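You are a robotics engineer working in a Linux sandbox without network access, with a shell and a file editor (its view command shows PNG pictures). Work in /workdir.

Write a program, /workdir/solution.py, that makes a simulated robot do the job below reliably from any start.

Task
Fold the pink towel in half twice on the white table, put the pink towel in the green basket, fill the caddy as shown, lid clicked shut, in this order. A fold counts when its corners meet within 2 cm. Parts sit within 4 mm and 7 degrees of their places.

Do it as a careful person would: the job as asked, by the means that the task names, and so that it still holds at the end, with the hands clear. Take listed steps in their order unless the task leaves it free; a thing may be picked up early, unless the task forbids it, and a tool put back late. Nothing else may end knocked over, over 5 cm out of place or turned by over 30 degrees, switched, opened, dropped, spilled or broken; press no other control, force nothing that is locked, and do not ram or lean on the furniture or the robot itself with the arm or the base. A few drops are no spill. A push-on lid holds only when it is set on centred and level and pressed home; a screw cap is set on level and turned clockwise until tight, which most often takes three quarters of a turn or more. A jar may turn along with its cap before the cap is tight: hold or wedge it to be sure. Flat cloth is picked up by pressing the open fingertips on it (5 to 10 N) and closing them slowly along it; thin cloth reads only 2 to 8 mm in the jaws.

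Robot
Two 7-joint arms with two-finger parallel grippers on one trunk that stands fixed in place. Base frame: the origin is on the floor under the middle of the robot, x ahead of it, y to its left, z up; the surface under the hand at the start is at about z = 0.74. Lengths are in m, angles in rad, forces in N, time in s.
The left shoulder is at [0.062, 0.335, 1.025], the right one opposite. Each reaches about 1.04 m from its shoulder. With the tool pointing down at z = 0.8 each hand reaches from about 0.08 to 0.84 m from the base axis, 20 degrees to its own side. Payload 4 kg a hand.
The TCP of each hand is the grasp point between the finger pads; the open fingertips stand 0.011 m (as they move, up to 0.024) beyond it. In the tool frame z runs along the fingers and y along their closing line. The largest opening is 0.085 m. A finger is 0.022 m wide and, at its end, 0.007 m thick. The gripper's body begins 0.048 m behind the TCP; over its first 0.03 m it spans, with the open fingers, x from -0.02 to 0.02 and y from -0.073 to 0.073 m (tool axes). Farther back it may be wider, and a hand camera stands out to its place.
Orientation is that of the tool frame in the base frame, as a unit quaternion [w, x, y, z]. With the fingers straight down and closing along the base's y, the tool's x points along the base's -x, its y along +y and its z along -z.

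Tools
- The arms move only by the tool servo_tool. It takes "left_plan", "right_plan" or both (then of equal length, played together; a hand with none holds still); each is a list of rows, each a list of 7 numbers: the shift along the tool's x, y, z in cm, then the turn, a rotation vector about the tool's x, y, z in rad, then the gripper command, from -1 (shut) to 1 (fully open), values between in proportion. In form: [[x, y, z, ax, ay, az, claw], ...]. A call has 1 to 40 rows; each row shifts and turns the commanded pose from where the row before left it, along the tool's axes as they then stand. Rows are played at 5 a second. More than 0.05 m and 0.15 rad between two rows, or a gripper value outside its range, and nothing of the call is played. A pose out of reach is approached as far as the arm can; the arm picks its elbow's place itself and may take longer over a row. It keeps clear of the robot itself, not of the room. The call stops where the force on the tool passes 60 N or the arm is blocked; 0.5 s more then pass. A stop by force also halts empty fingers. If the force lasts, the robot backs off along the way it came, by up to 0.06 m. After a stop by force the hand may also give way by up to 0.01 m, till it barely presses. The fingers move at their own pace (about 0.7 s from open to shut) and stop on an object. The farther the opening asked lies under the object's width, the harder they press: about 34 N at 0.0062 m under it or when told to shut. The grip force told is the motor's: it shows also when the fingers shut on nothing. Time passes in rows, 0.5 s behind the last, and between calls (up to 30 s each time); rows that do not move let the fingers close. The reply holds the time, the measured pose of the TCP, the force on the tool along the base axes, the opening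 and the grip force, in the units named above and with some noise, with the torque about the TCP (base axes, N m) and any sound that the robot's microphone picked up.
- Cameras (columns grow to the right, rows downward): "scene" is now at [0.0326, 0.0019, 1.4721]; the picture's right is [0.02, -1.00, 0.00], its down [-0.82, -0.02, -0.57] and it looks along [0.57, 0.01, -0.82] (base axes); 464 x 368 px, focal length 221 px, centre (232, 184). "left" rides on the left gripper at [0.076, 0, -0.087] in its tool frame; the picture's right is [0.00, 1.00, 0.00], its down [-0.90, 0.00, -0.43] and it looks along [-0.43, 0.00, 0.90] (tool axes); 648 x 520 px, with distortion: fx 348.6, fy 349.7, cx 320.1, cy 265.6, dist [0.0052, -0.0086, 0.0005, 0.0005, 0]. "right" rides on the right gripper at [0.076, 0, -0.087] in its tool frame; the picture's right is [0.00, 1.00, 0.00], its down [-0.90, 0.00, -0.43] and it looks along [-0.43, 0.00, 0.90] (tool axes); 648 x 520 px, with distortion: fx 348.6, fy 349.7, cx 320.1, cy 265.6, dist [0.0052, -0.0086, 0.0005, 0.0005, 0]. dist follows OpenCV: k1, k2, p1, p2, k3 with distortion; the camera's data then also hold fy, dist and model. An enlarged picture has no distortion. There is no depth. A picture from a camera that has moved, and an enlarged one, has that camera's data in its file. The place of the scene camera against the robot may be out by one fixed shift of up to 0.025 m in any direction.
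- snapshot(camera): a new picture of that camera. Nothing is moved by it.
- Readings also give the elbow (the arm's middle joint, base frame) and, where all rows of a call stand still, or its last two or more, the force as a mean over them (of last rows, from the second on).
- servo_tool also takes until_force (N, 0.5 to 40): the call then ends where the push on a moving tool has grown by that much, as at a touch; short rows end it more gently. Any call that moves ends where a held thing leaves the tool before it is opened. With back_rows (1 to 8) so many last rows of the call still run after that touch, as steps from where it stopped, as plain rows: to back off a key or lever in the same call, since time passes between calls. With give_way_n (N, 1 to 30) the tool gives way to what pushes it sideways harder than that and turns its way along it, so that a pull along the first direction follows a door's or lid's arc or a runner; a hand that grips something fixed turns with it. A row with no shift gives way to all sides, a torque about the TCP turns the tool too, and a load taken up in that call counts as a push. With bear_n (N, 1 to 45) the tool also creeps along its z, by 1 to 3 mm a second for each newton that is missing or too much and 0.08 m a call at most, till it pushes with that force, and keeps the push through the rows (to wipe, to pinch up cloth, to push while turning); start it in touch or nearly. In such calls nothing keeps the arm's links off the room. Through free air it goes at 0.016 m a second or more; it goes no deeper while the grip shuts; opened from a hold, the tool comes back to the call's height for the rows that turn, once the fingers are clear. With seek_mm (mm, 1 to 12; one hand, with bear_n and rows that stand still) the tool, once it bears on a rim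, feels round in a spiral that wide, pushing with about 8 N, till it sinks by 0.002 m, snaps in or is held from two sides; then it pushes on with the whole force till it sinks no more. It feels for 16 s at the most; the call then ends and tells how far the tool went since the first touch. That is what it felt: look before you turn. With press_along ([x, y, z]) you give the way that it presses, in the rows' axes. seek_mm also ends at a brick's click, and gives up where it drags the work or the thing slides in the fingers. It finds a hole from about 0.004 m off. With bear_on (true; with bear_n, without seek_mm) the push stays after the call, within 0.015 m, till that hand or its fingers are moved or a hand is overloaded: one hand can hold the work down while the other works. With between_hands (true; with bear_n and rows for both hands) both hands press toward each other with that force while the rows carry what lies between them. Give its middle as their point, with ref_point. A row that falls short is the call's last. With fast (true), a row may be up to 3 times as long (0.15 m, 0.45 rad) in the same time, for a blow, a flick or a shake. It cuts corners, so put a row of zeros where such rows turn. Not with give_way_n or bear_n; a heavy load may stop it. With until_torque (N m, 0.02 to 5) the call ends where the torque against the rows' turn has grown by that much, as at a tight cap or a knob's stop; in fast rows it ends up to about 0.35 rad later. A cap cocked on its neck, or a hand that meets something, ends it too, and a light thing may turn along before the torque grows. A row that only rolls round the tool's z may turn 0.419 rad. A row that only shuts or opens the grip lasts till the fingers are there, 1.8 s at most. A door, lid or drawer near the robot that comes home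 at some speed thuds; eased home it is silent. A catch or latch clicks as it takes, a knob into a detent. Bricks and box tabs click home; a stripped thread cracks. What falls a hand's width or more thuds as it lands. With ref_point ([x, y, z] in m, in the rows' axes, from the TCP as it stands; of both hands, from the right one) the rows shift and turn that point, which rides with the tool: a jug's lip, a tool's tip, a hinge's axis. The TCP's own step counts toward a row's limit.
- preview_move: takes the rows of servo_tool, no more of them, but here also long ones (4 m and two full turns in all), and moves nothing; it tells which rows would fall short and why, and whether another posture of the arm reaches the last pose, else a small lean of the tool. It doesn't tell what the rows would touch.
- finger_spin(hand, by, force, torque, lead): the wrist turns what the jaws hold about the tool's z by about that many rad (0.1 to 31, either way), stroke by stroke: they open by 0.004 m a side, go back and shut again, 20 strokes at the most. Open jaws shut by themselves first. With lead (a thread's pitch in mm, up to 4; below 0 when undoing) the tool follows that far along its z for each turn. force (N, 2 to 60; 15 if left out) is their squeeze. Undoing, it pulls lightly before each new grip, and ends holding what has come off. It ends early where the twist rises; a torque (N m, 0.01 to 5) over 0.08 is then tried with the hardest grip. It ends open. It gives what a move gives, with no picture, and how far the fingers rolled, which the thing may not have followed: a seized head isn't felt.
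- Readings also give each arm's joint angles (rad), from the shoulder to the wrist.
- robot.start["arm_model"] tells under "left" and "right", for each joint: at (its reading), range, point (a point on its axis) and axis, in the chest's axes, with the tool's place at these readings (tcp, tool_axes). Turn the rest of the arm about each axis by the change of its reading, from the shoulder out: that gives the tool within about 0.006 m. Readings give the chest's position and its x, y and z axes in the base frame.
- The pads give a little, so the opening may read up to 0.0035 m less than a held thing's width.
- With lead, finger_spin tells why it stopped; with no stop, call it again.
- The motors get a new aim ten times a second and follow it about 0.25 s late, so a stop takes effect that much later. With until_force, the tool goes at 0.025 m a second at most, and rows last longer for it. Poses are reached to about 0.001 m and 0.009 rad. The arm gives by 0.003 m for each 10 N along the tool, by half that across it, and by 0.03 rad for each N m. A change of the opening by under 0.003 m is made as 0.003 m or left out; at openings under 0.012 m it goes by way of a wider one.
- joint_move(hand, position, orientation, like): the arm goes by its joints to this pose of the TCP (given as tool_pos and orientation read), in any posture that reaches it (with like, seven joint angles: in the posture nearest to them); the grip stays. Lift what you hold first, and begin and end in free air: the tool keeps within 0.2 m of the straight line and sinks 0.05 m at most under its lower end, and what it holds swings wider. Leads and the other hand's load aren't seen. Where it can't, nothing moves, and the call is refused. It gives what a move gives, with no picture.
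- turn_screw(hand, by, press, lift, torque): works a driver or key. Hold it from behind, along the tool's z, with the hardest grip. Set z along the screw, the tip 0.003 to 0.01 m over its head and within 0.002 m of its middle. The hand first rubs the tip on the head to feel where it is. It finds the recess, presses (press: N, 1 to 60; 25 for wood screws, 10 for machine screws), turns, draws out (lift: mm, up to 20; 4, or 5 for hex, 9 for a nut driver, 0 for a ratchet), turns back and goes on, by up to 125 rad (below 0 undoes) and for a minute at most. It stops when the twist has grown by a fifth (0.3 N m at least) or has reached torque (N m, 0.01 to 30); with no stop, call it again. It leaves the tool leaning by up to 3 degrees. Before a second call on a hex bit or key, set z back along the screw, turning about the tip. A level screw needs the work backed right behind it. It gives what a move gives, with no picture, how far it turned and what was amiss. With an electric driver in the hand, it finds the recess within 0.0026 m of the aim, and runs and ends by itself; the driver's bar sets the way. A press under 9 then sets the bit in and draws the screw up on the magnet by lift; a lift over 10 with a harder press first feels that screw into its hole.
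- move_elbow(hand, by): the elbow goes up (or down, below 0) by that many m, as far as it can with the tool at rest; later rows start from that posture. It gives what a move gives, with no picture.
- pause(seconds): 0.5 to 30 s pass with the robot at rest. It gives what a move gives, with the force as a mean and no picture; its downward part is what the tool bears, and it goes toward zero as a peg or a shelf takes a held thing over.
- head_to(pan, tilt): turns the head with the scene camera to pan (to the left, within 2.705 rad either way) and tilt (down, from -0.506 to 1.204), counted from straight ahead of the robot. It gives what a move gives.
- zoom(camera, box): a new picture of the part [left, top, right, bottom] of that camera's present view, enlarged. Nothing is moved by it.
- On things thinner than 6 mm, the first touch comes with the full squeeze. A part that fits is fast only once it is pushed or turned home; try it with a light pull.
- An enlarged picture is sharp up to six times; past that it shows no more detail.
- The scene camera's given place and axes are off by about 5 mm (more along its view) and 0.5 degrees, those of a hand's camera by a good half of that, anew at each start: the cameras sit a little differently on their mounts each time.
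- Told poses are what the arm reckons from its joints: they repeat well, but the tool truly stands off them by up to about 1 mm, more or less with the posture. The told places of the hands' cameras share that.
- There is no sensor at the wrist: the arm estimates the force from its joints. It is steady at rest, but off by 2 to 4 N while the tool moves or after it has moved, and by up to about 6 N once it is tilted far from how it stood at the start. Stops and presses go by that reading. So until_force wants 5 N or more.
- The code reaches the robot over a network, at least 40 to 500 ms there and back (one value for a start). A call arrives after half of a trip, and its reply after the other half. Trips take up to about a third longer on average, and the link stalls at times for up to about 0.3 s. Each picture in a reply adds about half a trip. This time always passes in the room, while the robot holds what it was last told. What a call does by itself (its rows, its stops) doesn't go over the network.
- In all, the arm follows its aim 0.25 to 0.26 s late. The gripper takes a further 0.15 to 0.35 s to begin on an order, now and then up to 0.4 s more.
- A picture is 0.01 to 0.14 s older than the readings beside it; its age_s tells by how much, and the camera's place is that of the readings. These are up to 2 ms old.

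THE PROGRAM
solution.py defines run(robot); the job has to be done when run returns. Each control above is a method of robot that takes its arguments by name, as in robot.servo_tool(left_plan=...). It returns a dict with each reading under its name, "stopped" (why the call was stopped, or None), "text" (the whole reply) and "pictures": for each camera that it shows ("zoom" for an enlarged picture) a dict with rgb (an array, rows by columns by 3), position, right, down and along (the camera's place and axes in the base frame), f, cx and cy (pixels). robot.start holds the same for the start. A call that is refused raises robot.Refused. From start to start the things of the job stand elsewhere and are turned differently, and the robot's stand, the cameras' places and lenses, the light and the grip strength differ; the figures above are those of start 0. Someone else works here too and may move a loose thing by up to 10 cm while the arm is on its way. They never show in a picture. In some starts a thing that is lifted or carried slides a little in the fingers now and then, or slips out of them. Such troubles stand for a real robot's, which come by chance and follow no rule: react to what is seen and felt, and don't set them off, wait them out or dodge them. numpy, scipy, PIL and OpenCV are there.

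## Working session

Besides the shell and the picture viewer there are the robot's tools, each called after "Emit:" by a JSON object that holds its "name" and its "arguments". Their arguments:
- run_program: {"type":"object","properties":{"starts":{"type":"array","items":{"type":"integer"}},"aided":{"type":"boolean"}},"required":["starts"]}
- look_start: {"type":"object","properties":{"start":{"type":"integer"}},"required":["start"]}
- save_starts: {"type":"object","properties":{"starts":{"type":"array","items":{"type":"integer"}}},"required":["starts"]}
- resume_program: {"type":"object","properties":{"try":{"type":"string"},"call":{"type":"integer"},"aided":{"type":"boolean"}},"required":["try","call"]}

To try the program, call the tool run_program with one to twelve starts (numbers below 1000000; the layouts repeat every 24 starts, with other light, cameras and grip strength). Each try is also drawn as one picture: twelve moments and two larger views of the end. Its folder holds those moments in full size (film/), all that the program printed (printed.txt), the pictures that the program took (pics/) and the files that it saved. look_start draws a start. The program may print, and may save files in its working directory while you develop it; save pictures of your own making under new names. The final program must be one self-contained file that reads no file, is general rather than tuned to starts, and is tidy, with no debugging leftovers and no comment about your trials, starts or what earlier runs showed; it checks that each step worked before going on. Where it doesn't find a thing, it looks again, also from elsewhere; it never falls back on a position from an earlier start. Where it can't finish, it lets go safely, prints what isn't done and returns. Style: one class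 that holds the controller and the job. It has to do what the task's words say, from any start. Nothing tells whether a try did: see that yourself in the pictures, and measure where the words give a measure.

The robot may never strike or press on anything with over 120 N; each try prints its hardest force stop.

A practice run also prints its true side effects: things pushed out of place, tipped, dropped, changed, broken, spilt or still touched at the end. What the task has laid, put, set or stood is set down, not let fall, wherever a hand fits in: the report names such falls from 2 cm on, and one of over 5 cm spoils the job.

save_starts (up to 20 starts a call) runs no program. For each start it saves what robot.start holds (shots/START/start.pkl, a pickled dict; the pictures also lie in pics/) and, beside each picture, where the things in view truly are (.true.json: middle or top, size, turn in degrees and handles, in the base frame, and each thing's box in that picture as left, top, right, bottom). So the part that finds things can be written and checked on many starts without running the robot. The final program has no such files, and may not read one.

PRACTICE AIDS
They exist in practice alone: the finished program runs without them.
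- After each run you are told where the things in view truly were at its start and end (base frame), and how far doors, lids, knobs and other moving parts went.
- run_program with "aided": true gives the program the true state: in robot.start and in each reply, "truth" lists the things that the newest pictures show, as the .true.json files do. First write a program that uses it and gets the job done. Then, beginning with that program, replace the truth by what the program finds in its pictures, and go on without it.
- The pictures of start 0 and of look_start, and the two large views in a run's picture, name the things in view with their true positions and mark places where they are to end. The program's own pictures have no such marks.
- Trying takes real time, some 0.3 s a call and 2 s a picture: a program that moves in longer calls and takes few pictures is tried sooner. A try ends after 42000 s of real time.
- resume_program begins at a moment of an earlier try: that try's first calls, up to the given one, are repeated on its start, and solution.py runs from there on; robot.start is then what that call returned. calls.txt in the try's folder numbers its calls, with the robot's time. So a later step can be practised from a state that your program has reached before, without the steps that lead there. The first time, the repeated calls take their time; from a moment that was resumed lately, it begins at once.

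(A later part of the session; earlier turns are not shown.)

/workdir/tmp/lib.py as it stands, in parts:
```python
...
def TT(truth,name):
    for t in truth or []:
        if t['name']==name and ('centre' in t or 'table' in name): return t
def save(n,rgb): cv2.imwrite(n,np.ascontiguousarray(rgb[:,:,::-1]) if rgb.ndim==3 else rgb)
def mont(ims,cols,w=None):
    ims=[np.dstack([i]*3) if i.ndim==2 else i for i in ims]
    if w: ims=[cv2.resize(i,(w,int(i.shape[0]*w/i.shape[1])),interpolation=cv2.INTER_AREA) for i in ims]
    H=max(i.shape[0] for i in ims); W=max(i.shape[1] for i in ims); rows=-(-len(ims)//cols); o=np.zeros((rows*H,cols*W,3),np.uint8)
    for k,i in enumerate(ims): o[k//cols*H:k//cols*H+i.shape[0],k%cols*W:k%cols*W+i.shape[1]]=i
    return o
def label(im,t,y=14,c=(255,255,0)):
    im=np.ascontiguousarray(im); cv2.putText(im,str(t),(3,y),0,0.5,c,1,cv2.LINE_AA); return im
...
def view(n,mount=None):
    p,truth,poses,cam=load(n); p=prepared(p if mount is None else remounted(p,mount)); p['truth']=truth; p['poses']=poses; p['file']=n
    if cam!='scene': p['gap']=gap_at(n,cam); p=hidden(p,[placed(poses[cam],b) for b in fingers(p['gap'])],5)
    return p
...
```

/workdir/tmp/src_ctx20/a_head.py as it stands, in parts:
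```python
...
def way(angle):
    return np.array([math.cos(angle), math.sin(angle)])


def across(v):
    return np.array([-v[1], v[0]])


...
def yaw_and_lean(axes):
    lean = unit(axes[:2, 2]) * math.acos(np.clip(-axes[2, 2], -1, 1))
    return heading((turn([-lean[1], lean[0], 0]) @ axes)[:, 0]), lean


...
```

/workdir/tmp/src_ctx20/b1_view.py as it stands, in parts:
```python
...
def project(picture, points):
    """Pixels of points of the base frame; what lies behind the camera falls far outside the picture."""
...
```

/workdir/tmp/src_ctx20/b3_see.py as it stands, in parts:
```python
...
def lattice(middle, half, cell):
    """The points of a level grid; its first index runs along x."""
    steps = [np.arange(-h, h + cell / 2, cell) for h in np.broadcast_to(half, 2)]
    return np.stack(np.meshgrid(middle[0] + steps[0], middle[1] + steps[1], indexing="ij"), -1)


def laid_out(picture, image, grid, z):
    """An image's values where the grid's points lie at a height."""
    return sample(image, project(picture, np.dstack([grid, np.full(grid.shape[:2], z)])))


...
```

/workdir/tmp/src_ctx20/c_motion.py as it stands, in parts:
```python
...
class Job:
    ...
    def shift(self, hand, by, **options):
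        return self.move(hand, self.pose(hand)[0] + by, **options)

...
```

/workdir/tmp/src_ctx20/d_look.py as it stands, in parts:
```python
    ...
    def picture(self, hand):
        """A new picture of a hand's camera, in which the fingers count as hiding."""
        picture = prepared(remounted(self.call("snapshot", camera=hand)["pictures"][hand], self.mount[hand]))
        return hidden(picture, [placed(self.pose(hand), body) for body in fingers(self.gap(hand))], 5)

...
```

```bash
cd /workdir && sed -n 66,128p runs/077_start43/log.txt | cut -c1-200 | grep -v "in_hand lid held.*foot 0.06" | sed -n '1,16p;34,70p'; for n in 5 13 19 20 1; do grep -B3 "check_seat lid" runs/077_start$n/log.txt | grep in_hand | cut -c1-200; done; grep -B3 -E "check_seat lid|does not go in" runs/077_start22/log.txt | cut -c1-200
```

```text
[114 224s r614]    in_hand soap held [-0.0021 -0.0001 0.0398]  gap 0.0399 err[-0 1.3 -0.9] yaw-0 tilt0.4/1 | caddy err[-0.1 0.7 0] yaw0 tilt0.0/0 | foot 0.0386
[117 228s r622]    still_there soap True err[-0.4 1.4 -2.5] yaw0 tilt0.0/4
[118 228s r624]   check_seat soap err[-0.4 1.4 -2.5] yaw0 tilt0.0/4
[118 228s r624]  fill lid
[118 228s r624]   pick lid
[118 228s r624]     best_grip lid <angle=3.142 space=0.01 neighbour=>
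[123 236s r640]     seen lid n/a
[126 242s r650]     seen lid n/a
[128 246s r659]     seen lid err[-0.2 0.3 0.5] yaw1 tilt0.0/0
[128 246s r659]     best_grip lid <angle=3.142 space=0.01 neighbour=>
[132 262s r685]     seen lid err[-0.2 0.3 0.5] yaw0 tilt0.0/0
[132 262s r685]     best_grip lid <angle=3.142 space=0.01 neighbour=>
[135 266s r694]     still_there lid True err[-0.2 0.3 0.5] yaw0 tilt0.0/0
[135 266s r694]    close_in lid 0 -> 3.142 [0.5325 -0.2726 0.7554]
[137 271s r705]   insert lid
[140 276s r720]    in_hand lid held [-0.0002 -0.0005 0.0254]  gap 0.0561 err[-0.8 1.1 -0.7] yaw0 tilt0.3/0 | caddy err[0.3 0.7 0] yaw0 tilt0.0/0 | foot 0.1778
[185 332s r918]   !! insert RuntimeError('the lid does not go in')
[189 342s r942]   > servo_tool stopped in row 14 (right hand): the force on the tool changed by as much as was asked; the commanded pose now 
[191 345s r950]   hands_free
[192 346s r953]   pick lid
[192 346s r953]     best_grip lid <angle=0 space=0.01 neighbour=>
[196 354s r968]     seen lid err[0.3 1.2 0.5] yaw-0 tilt0.0/0
[196 354s r968]     best_grip lid <angle=3.142 space=0.01 neighbour=>
[201 364s r991]     seen lid err[0.1 1.2 0.5] yaw-0 tilt0.0/0
[201 364s r991]     best_grip lid <angle=3.142 space=0.01 neighbour=>
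[204 369s r1000]     still_there lid True err[0.1 1.2 0.5] yaw-0 tilt0.0/0
[204 369s r1000]    close_in lid 0 -> 3.142 [0.5322 -0.2711 0.7549]
[206 373s r1010]   insert lid
[209 378s r1023]    in_hand lid held [0.0008 0.0005 0.0248]  gap 0.0561 err[-0.6 0.6 -0.5] yaw0 tilt0.2/0 | caddy err[0.2 0.6 0] yaw0 tilt0.0/0 | foot 0.178
[212 380s r1030]    in_hand lid held [-0 0.0003 0.0244]  gap 0.0561 err[0 0.9 -0.4] yaw0 tilt0.2/0 | caddy err[-0.2 0.5 0] yaw0 tilt0.0/0 | foot 0.09906
[217 388s r1049]    > servo_tool stopped in row 12 (right hand): the force on the tool changed by as much as was asked; the commanded pose now 
[218 388s r1051]    in_hand lid held [-0 0 0.0249]  gap 0.0561 err[-0.1 1.2 -0.6] yaw0 tilt0.2/0 | caddy err[-0.1 0.6 0] yaw0 tilt0.0/0 | foot 0.0439
[221 392s r1059]    still_there lid True err[-0.4 1.3 -0.5] yaw0 tilt0.0/0
[222 392s r1061]   check_seat lid err[-0.4 1.3 -0.5] yaw0 tilt0.0/0
[222 392s r1061]   press_lid
[225 402s r1082]    > servo_tool heard: snap
[226 404s r1086]    > servo_tool stopped in row 4 (right hand): the held thing left the tool; the commanded pose is now the measured one
[170 341s r912]    in_hand lid held [0.0008 -0.0005 0.0251]  gap 0.056 err[0.6 -0.5 -0.3] yaw0 tilt0.2/0 | caddy err[-0.4 -0.1 0] yaw-0 tilt0.0/0 | foot 0.04417
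[190 379s r920]    in_hand lid held [-0.0006 0.0008 0.0263]  gap 0.0559 err[-1 0.9 -0.6] yaw-0 tilt0.2/0 | caddy err[-0.6 0.2 0] yaw-0 tilt0.0/0 | foot 0.04389
[145 273s r720]    in_hand lid held [-0.0016 -0.0005 0.0249]  gap 0.056 err[-0.3 1.3 -0.6] yaw-0 tilt0.1/0 | caddy err[0.2 1.7 0] yaw-0 tilt0.0/0 | foot 0.04392
[150 252s r698]    in_hand lid held [0.0051 0.0013 0.0286]  gap 0.056 err[-1.3 -1.9 -0] yaw0 tilt0.3/0 | caddy err[-1.1 -0.9 0] yaw-0 tilt0.0/0 | foot 0.04447
[165 290s r824]    in_hand lid held [0.0114 0.0014 0.0257]  gap 0.056 err[-1.8 0.8 -1] yaw-0 tilt0.1/0 | caddy err[-1.3 -1.8 0] yaw-0 tilt0.0/0 | foot 0.04353
[211 364s r992]    in_hand lid held [-0.0014 -0.0003 0.0239]  gap 0.0559 err[0.6 1.9 -0.1] yaw0 tilt0.1/0 | caddy err[1.2 1.7 0] yaw0 tilt0.0/0 | foot 0.06536
[213 368s r1000]    > servo_tool stopped in row 5 (right hand): the force on the tool changed by as much as was asked; the commanded pose now l
[214 368s r1002]    in_hand lid held [-0.0014 0.0001 0.0241]  gap 0.0559 err[0.9 1.3 -0] yaw0 tilt0.1/0 | caddy err[1.1 1.7 0] yaw0 tilt0.0/0 | foot 0.05446
[215 369s r1005]   !! insert RuntimeError('the lid does not go in')
--
[280 479s r1326]    in_hand lid held [-0.0012 -0.0006 0.0232]  gap 0.0559 err[0.8 1.3 -0.4] yaw0 tilt0.2/1 | caddy err[1.1 1.9 0] yaw0 tilt0.0/0 | foot 0.0651
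[282 485s r1340]    > servo_tool stopped in row 9 (right hand): the force on the tool changed by as much as was asked; the commanded pose now l
[283 485s r1342]    in_hand lid held [-0.0012 -0.0001 0.0239]  gap 0.0559 err[0.9 1.5 -0.9] yaw0 tilt0.3/1 | caddy err[1 1.7 0] yaw0 tilt0.0/0 | foot 0.0486
[284 486s r1346]   !! insert RuntimeError('the lid does not go in')
--
[316 558s r1520]    > servo_tool stopped in row 11 (right hand): the force on the tool changed by as much as was asked; the commanded pose now 
[317 558s r1522]    in_hand lid held [-0.0005 -0.0003 0.025]  gap 0.0559 err[0.3 1.2 -0.7] yaw1 tilt0.2/0 | caddy err[1.1 1.7 0] yaw0 tilt0.0/0 | foot 0.04384
[320 561s r1529]    still_there lid True err[-0.2 1.4 -0.5] yaw0 tilt0.0/0
[321 561s r1530]   check_seat lid err[-0.2 1.4 -0.5] yaw0 tilt0.0/0
```

```bash
cd /workdir && grep -H -E "## (fold1|fold2|basket|parity)" runs/07[0-6]_*/log.txt | sed 's/runs\///; s/\/log.txt//; s/gap [0-9.]* A \[[^]]*\]//' | cut -c1-190
```

```text
070_start21:[2 345s r6]  ## fold1 D-A [5 -8 4] C-B [0 -9 12] AB 255
070_start21:[23 413s r667]  ## fold2  A-D [14 10 -6]=17 B-C [22 -58 0]=62 B-A [-9 -10 -3]=13 C-D [-17 58 -9]=60 spread 62
070_start21:[43 461s r1239]  ## basket  A-D [12 13 -5]=18 B-C [59 -11 1]=60 B-A [-7 -13 -2]=15 C-D [-54 11 -8]=55 spread 66
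071_start21:[2 345s r5]  ## fold1 D-A [5 -8 4] C-B [0 -9 12] AB 255
071_start21:[24 415s r500]  ## fold2  A-D [11 -4 -7]=12 B-C [51 -54 0]=74 B-A [-7 -4 -4]=8 C-D [-47 46 -11]=66 spread 77
072_start21:[2 345s r5]  ## fold1 D-A [5 -8 4] C-B [0 -9 12] AB 255
072_start21:[14 381s r184]  ## fold1 D-A [-7 -5 4] C-B [-9 -1 11] AB 254
072_start21:[40 456s r804]  ## fold2  A-D [16 9 -5]=18 B-C [9 3 5]=9 B-A [-5 5 -5]=7 C-D [2 11 -15]=11 spread 18
073_start0:[117 289s r1955]  ## parity 2
073_start0:[193 525s r3496]  ## parity 0
073_start0:[220 620s r3990]  ## fold1 D-A [-1 -8 4] C-B [-3 -4 6] AB 254
073_start0:[242 693s r4392]  ## fold2  A-D [18 11 -2]=21 B-C [16 5 5]=17 B-A [-6 -4 -8]=7 C-D [-4 2 -15]=4 spread 24
073_start0:[266 752s r4816]  ## basket  A-D [18 12 1]=22 B-C [12 3 16]=12 B-A [-6 -2 -7]=6 C-D [0 7 -22]=7 spread 22
073_start13:[130 324s r2092]  ## parity 2
073_start13:[157 432s r2543]  ## fold1 D-A [-3 -6 3] C-B [-5 -6 11] AB 254
073_start13:[175 494s r2882]  ## fold2  A-D [29 19 -11]=35 B-C [10 7 5]=12 B-A [-28 -18 5]=33 C-D [-9 -6 -11]=11 spread 45
073_start13:[269 777s r5003]  ## parity 0
073_start13:[297 880s r5467]  ## fold1 D-A [-12 9 9] C-B [-14 15 12] AB 252
073_start13:[319 955s r5948]  ## fold2  A-D [31 11 -3]=33 B-C [12 -10 1]=16 B-A [-4 -5 -14]=6 C-D [15 16 -18]=22 spread 33
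073_start13:[343 1013s r6427]  ## basket  A-D [25 12 -9]=28 B-C [17 -6 0]=18 B-A [-5 -6 -10]=8 C-D [3 12 -19]=12 spread 28
073_start17:[116 280s r2156]  ## parity 2
073_start17:[146 370s r2522]  ## fold1 D-A [-6 -8 2] C-B [-8 2 11] AB 253
073_start17:[172 452s r2936]  ## fold2  A-D [25 13 -4]=28 B-C [15 6 5]=16 B-A [-7 -3 -4]=8 C-D [3 4 -13]=5 spread 28
073_start17:[196 502s r3295]  ## basket  A-D [24 20 0]=31 B-C [11 1 4]=11 B-A [-4 -1 -7]=4 C-D [9 18 -11]=20 spread 31
073_start18:[195 473s r2826]  ## parity 0
073_start18:[227 576s r3287]  ## fold1 D-A [-5 -6 12] C-B [-4 -7 6] AB 254
073_start18:[252 660s r3815]  ## fold2  A-D [16 6 -11]=17 B-C [14 10 6]=17 B-A [-2 1 -6]=2 C-D [0 -3 -23]=3 spread 18
073_start18:[284 734s r4480]  ## basket  A-D [14 10 -12]=17 B-C [15 13 1]=20 B-A [-6 -1 -7]=6 C-D [-7 -4 -20]=8 spread 25
073_start19:[103 254s r2002]  ## parity 2
073_start19:[266 750s r5989]  ## parity 2
073_start2:[129 299s r2042]  ## parity 2
073_start2:[222 572s r3890]  ## parity 3
073_start22:[86 203s r1701]  ## parity 2
073_start22:[113 296s r2136]  ## fold1 D-A [-4 -3 5] C-B [-4 -3 11] AB 257
073_start22:[135 366s r2488]  ## fold2  A-D [15 10 -6]=18 B-C [8 4 6]=9 B-A [-5 -8 -6]=9 C-D [2 -2 -18]=3 spread 18
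073_start22:[159 423s r2857]  ## basket  A-D [15 9 -4]=17 B-C [12 8 9]=14 B-A [-4 -5 -6]=6 C-D [-1 -4 -19]=4 spread 21
073_start5:[223 666s r4740]  ## parity 2
075_start21:[2 344s r3]  ## fold1 D-A [5 -8 4] C-B [0 -9 12] AB 255
075_start21:[14 380s r166]  ## fold1 D-A [-7 -6 4] C-B [-9 -1 11] AB 255
075_start21:[39 453s r695]  ## fold2  A-D [37 19 2]=42 B-C [9 1 6]=9 B-A [-2 4 -5]=4 C-D [26 22 -9]=34 spread 42
076_start21:[14 380s r227]  ## fold1 D-A [-7 -6 4] C-B [-9 -1 11] AB 254
076_start21:[36 449s r915]  ## fold2  A-D [22 16 -2]=27 B-C [12 6 5]=13 B-A [-4 -2 -5]=4 C-D [6 8 -12]=10 spread 27
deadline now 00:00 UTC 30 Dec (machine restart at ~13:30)
```

```bash
cd /workdir && cat > tmp/cm0.py <<'EOF'
exec(open('tmp/lib.py').read())
SETS=[('072_start21',44,None),('073_start0',246,248),('073_start0',266,268),('073_start13',323,325),('073_start13',343,345),('073_start17',176,178),('073_start17',196,198),('073_start18',256,258),('073_start18',284,286),('073_start22',139,141),('073_start22',159,161),('076_start21',72,74),('076_start21',99,101)]
def fn(d,n):
    f=glob.glob('runs/%s/my/%03d_*.png'%(d,n)); return f[0] if f else None
def crop(p,half,size=380,marks=True):
    t=TT(p['truth'],'pink towel'); c=np.array(t['own_corners']); px=project(p,c); m=px.mean(0)
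    r=half*p['f']/np.linalg.norm(c.mean(0)-p['position']); k=size/(2*r)
    M=np.array([[k,0,size/2-k*m[0]],[0,k,size/2-k*m[1]]]); im=cv2.warpAffine(p['rgb'],M,(size,size),flags=cv2.INTER_CUBIC)
    if marks:
        for q,z in zip(px,c[:,2]):
            u,v=M@[*q,1]; cv2.circle(im,(int(u),int(v)),2,(0,255,255),-1)
    return im
if __name__=='__main__':
    ims=[]
    for d,a,b in SETS:
        if b is None: b=a
        p=view(fn(d,b)); ims.append(label(crop(p,0.035),'%s %d'%(d,b)))
    save('tmp/m.png',mont(ims,5))
    print(ims[0].shape,p['f'],p['rgb'].shape)
EOF
python3 tmp/cm0.py; cat src/b4_cloth.py src/b1_view.py
```

```text
(380, 380, 3) 941.8 (520, 648, 3)
def patches(picture, colour, middle, half, z, cell=0.001):
    """The outlines of a colour's patches on a level, largest first, each with whether its points are true edges."""
    grid = lattice(middle, half, cell)
    mask = cv2.GaussianBlur(laid_out(picture, tint(picture, colour), grid, z), (0, 0), 0.001 / cell) > 0.5
    seen = cv2.erode(np.uint8(laid_out(picture, picture["open"], grid, z) > 0.99), np.ones((5, 5)), borderValue=0)
    disc = cv2.getStructuringElement(cv2.MORPH_ELLIPSE, (int(0.004 / cell) | 1,) * 2)
    mask = cv2.morphologyEx(cv2.morphologyEx(np.uint8(mask), cv2.MORPH_CLOSE, disc), cv2.MORPH_OPEN, disc)
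    rings = sorted(cv2.findContours(mask, cv2.RETR_EXTERNAL, cv2.CHAIN_APPROX_NONE)[0], key=cv2.contourArea, reverse=True)
    return [(grid[ring[:, 0, 1], ring[:, 0, 0]], seen[ring[:, 0, 1], ring[:, 0, 0]] > 0)
            for ring in rings if cv2.contourArea(ring) * cell ** 2 > 0.001]


def area(outline):
    return cv2.contourArea(np.float32(outline))


def bounding_box(outline):
    """The middle of the smallest rectangle round an outline, its size along about x and about y, and its yaw."""
    corners = cv2.boxPoints(cv2.minAreaRect(np.float32(outline * 1000))) / 1000
    yaw = wrap(heading(corners[1] - corners[0]), math.pi / 2)
    return corners.mean(0).astype(float), np.ptp(corners @ turn([0, 0, yaw])[:2, :2], axis=0), yaw


def corners_of(outline, seen, arm=0.036):
    """An outline's outer corners: the tip, the way inward, the angle, and how far its sides are from straight."""
    run = np.concatenate([[0], np.cumsum(np.linalg.norm(np.diff(outline[::3], axis=0), axis=1))])
    along = np.arange(0, run[-1], 0.002)
    points = np.column_stack([np.interp(along, run, values) for values in outline[::3].T])
    seen = np.interp(along, run, seen[::3]) > 0.99
    count = int(arm / 0.002)
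    before, after = np.roll(points, count, 0) - points, np.roll(points, -count, 0) - points
    sense = np.sign(cv2.contourArea(np.float32(points), True))
    angles = np.arctan2(sense * (after[:, 0] * before[:, 1] - after[:, 1] * before[:, 0]),
                        np.sum(before * after, 1)) % (2 * math.pi)
    found = []
    for i in np.flatnonzero((angles <= ndimage.minimum_filter1d(angles, count | 1, mode="wrap")) & (angles < 2.4)):
        if not seen[(i + np.arange(-count * 2 // 3, count * 2 // 3)) % len(points)].all():
            continue
        sides = [points[(i + k * np.arange(3, count + 1)) % len(points)] for k in (-1, 1)]
        middles = [side.mean(0) for side in sides]
        ways = [np.linalg.svd(side - middle)[2][0] for side, middle in zip(sides, middles)]
        ways = [line * np.sign(line @ (middle - points[i])) for line, middle in zip(ways, middles)]
        tip = middles[0] + ways[0] * np.linalg.lstsq(np.column_stack([ways[0], -ways[1]]), middles[1] - middles[0],
                                                     rcond=None)[0][0]
        blunt = np.linalg.norm(tip - points[i])
        found.append(SimpleNamespace(
            tip=points[i] + unit(tip - points[i]) * min(blunt, 0.004), inward=unit(ways[0] + ways[1]),
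            angle=math.acos(np.clip(ways[0] @ ways[1], -1, 1)),
            flaw=max(np.std((side - middle) @ across(line)) for side, middle, line in zip(sides, middles, ways))
            + 0.2 * max(blunt - 0.004, 0)))
    return found


def towel_in(picture, middle, half, z=CLOTH_Z):
    """The towel's outline near a place and its corners."""
    found = patches(picture, "pink", middle, half, z)
    found = [patch for patch in found if area(patch[0]) > 0.2 * area(found[0][0])]
    return (found[0][0] if found else None), [corner for patch in found for corner in corners_of(*patch)]


def crease(picture, start, end):
    """How plainly a line shows on the cloth between two places, as the edge of an upper layer does."""
    side = across(unit(end - start))
    strip = np.linspace(start, end, 30)[:, None] + np.arange(-0.02, 0.02, 0.001)[:, None] * side
    light = laid_out(picture, np.log(picture["smooth"].mean(2) + 20), strip, CLOTH_Z + 0.005)
    cloth = ndimage.minimum_filter1d(laid_out(picture, tint(picture, "pink"), strip, CLOTH_Z + 0.005), 7) > 0.5
    return np.median(np.max(cloth * ndimage.gaussian_filter(light, (1, 1.2), order=(0, 2)), 1))


def border(picture, start, end, reach, z):
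    """The towel's straight edge near the line from start to end, with the cloth on its right: two points, or None."""
    along = unit(end - start)
    points = []
    for outline, seen in patches(picture, "pink", (start + end) / 2, math.dist(start, end) / 2 + reach + 0.02, z):
        tangents = (np.roll(outline, 4, 0) - np.roll(outline, -4, 0)) * np.sign(cv2.contourArea(np.float32(outline), True))
        share, aside = (outline - start) @ along / math.dist(start, end), (outline - start) @ across(along)
        keep = seen & (np.abs(share - 0.5) < 0.5) & (np.abs(aside) < reach)
        points += list(np.column_stack([share, aside])[keep & (tangents @ along > 0.85 * np.linalg.norm(tangents, axis=1))])
    if len(points) < 20:
        return None
    share, aside = np.transpose(points)
    fit = optimize.least_squares(lambda ends: np.append(np.interp(share, [0, 1], ends) - aside, 0.05 * np.diff(ends)),
                                 [np.median(aside)] * 2, loss="cauchy", f_scale=0.002)
    return np.array([start, end]) + np.outer(fit.x, across(along))


def rectangle_in(picture, near, shape):
    """The middle and yaw of the rectangle of that shape which fits the towel, and whether the towel fills it evenly."""
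    def local(values, points):
        return (points - values[:2]) @ turn([0, 0, values[2]])[:2, :2]

    def outside(values, points):
        return (np.abs(local(values, points)) - shape.size / 2).max(-1)

    found = patches(picture, "pink", near, 0.3, shape.level)
    if not found:
        raise RuntimeError("the towel is not to be seen")
    middle, _, yaw = bounding_box(found[0][0])
    values, points = np.append(middle, yaw), found[0][0][found[0][1]]
    weights = np.where(local(values, points)[:, 0] > 0.1 * shape.size[0], 1, shape.near_weight)
    for scale in (0.01, 0.002):
        values = optimize.least_squares(
            lambda values: np.sqrt(weights * np.log1p((outside(values, points) / scale) ** 2)), values).x
    grid = lattice(middle, shape.size.max(), 0.002)
    seen, inside = laid_out(picture, picture["open"], grid, shape.level) > 0.99, outside(values, grid) < 0
    cloth = laid_out(picture, tint(picture, "pink"), grid, shape.level) > 0.5
    spread = local(values, found[0][0])
    overhang = np.array([-spread.min(0), spread.max(0)]) - shape.size / 2
    return values, (np.sum(seen & (cloth ^ inside)) < shape.slack * np.sum(seen & inside)
                    and shape.play[0] < overhang.min() and overhang.max() < shape.play[1])


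def corner_at(corners, number):
    return SimpleNamespace(tip=corners[number], inward=unit(sum(unit(corners[number - k] - corners[number]) for k in (1, 3))))


def camera_axes(picture):
    return np.array([picture["right"], picture["down"], picture["along"]], float)


def lens(picture):
    matrix = np.array([[picture["f"], 0, picture["cx"]], [0, picture.get("fy", picture["f"]), picture["cy"]], [0, 0, 1]])
    return matrix, np.array(picture.get("dist", [0.0] * 5), float)


def project(picture, points):
    """Pixels of points of the base frame; what lies behind the camera falls far outside the picture."""
    local = (np.asarray(points, float) - picture["position"]) @ camera_axes(picture).T
    matrix, (k1, k2, p1, p2, k3) = lens(picture)
    x, y = (np.clip(local[..., i] / np.maximum(local[..., 2], 1e-4), -2, 2) for i in (0, 1))
    r2 = x * x + y * y
    radial = 1 + r2 * (k1 + r2 * (k2 + r2 * k3))
    x, y = (x * radial + 2 * p1 * x * y + p2 * (r2 + 2 * x * x), y * radial + p1 * (r2 + 2 * y * y) + 2 * p2 * x * y)
    pixels = np.stack([x * matrix[0, 0] + matrix[0, 2], y * matrix[1, 1] + matrix[1, 2]], -1)
    pixels[(local[..., 2] < 0.01) | (r2 > 3)] = -1e4
    return pixels


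def rays(picture, pixels):
    flat = cv2.undistortPoints(np.asarray(pixels, float).reshape(-1, 1, 2), *lens(picture)).reshape(-1, 2)
    return np.column_stack([flat, np.ones(len(flat))]) @ camera_axes(picture)


def on_plane(picture, pixels, z):
    lines = rays(picture, pixels)
    return picture["position"] + lines * ((z - picture["position"][2]) / np.minimum(lines[:, 2], -1e-3))[:, None]


def sample(image, pixels, outside=0):
    """The image's values at pixels (rows by columns by 2)."""
    pixels = np.asarray(pixels, np.float32)
    return cv2.remap(image, pixels[..., 0], pixels[..., 1], cv2.INTER_LINEAR, borderValue=(outside,) * 3)
```

View /workdir/tmp/m.png

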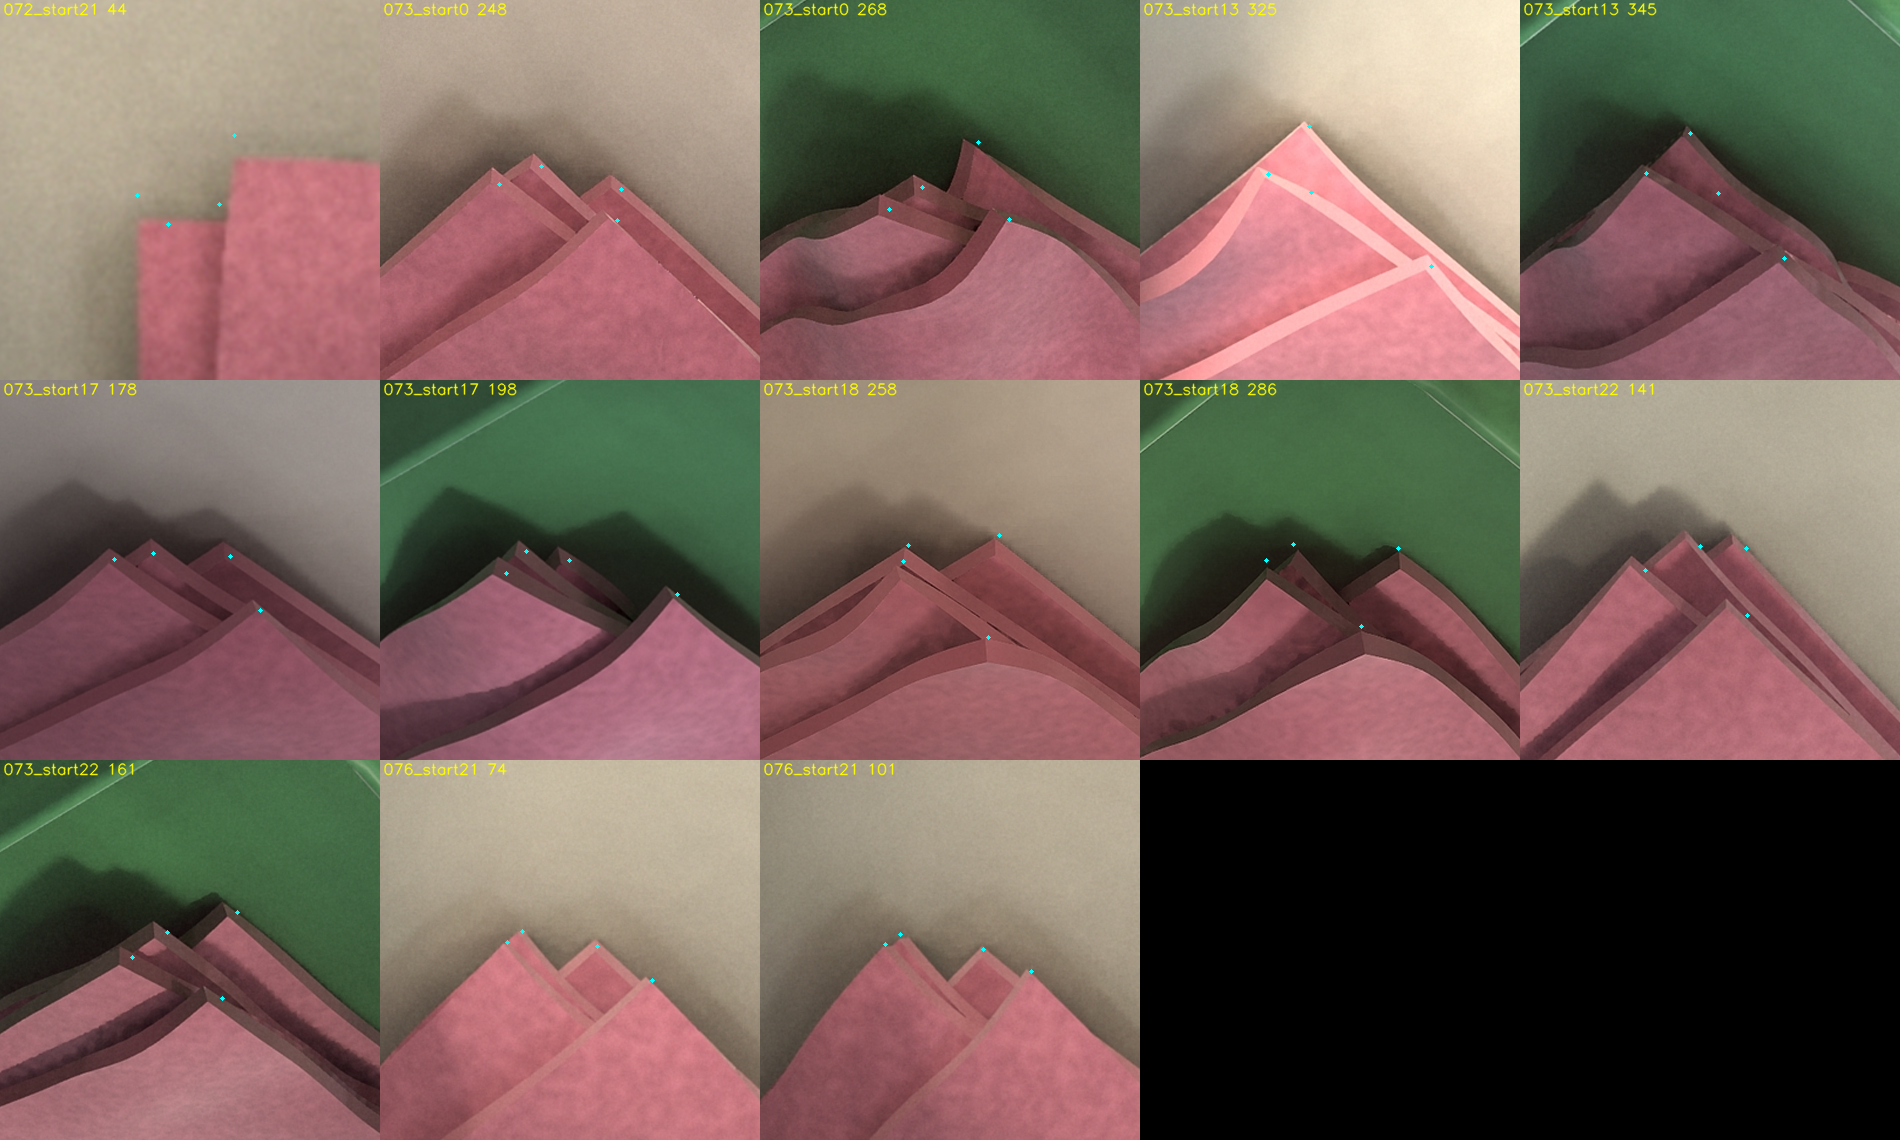

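```bash
cd /workdir && cat > tmp/cm1.py <<'EOF'
exec(open('tmp/cm0.py').read().split("if __name__")[0])
CELL=0.0004
def tips_map(picture, corner, z=0.755):
    out=-corner.inward
    flat=lattice((0,0),0.036,CELL)
    grid=corner.tip+flat@np.array([out,across(out)])
    light=np.log(laid_out(picture,cv2.GaussianBlur(picture['rgb'].astype(np.float32),(0,0),1.0),grid,z)+15)
    slopes=[ndimage.gaussian_filter(light,(1,1,0),order=o) for o in ((1,0,0),(0,1,0))]
    def ray(angle):
        d=way(angle); n=across(d)
        kernel=np.zeros((17,17),np.float32); cv2.line(kernel,*(tuple(np.int32(np.round(16*(8+k*3.5*d[::-1])))) for k in (-1,1)),1.0,1,cv2.LINE_AA,4)
        k=np.exp(-0.5*((lattice((0,0),8,1)@d/2.5)**2+(lattice((0,0),8,1)@n/0.5)**2)); k/=k.sum()
        f=lambda v:np.linalg.norm(cv2.filter2D(v[0]*slopes[0]+v[1]*slopes[1],-1,k),axis=2)
        e=f(n)-2*f(d)
        return np.min([ndimage.shift(e,-r*d,order=1) for r in (4,8,12)],0)
    A=np.radians(np.arange(105,166,7.5))
    L=np.array([ray(a) for a in A]); R=np.array([ray(-a) for a in A])
    best=np.zeros(light.shape[:2])
    for i,a in enumerate(A):
        for j,b in enumerate(A):
            if 1.0<2*math.pi-a-b<2.25: best=np.maximum(best,np.minimum(L[i],R[j]))
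    return grid,light,best
def corner_of(p):
    t=TT(p['truth'],'pink towel'); c=np.array(t['own_corners']); place,axes=p['poses']['left']; out=way(yaw_and_lean(axes)[0])
    return SimpleNamespace(tip=c[:,:2].mean(0)+0.003*out,inward=-out),c
if __name__=='__main__':
    ims=[]
    for d,a,b in SETS[1:]:
        p=view(fn(d,b)); corner,c=corner_of(p); grid,light,best=tips_map(p,corner)
        im=np.clip((np.exp(light)-15)*(200/np.percentile(np.exp(light),95)),0,255).astype(np.uint8); im=cv2.resize(im[::-1,::-1],None,fx=2.5,fy=2.5,interpolation=cv2.INTER_CUBIC)
        pk=np.argwhere((best>=ndimage.maximum_filter(best,9))&(best>0.004))
        n=best.shape[0]
        for i,j in pk:
            q=(int((n-1-j+.5)*2.5),int((n-1-i+.5)*2.5)); cv2.circle(im,q,2,(0,255,255),-1); cv2.putText(im,'%d'%(best[i,j]*1000),(q[0]+3,q[1]),0,0.4,(255,255,255),1)
        ims.append(label(im,'%s %d'%(d,b)))
    save('tmp/m.png',mont(ims,4))
EOF
time python3 tmp/cm1.py
```

```text
real	0m5.528s
user	0m5.435s
sys	0m0.184s
```

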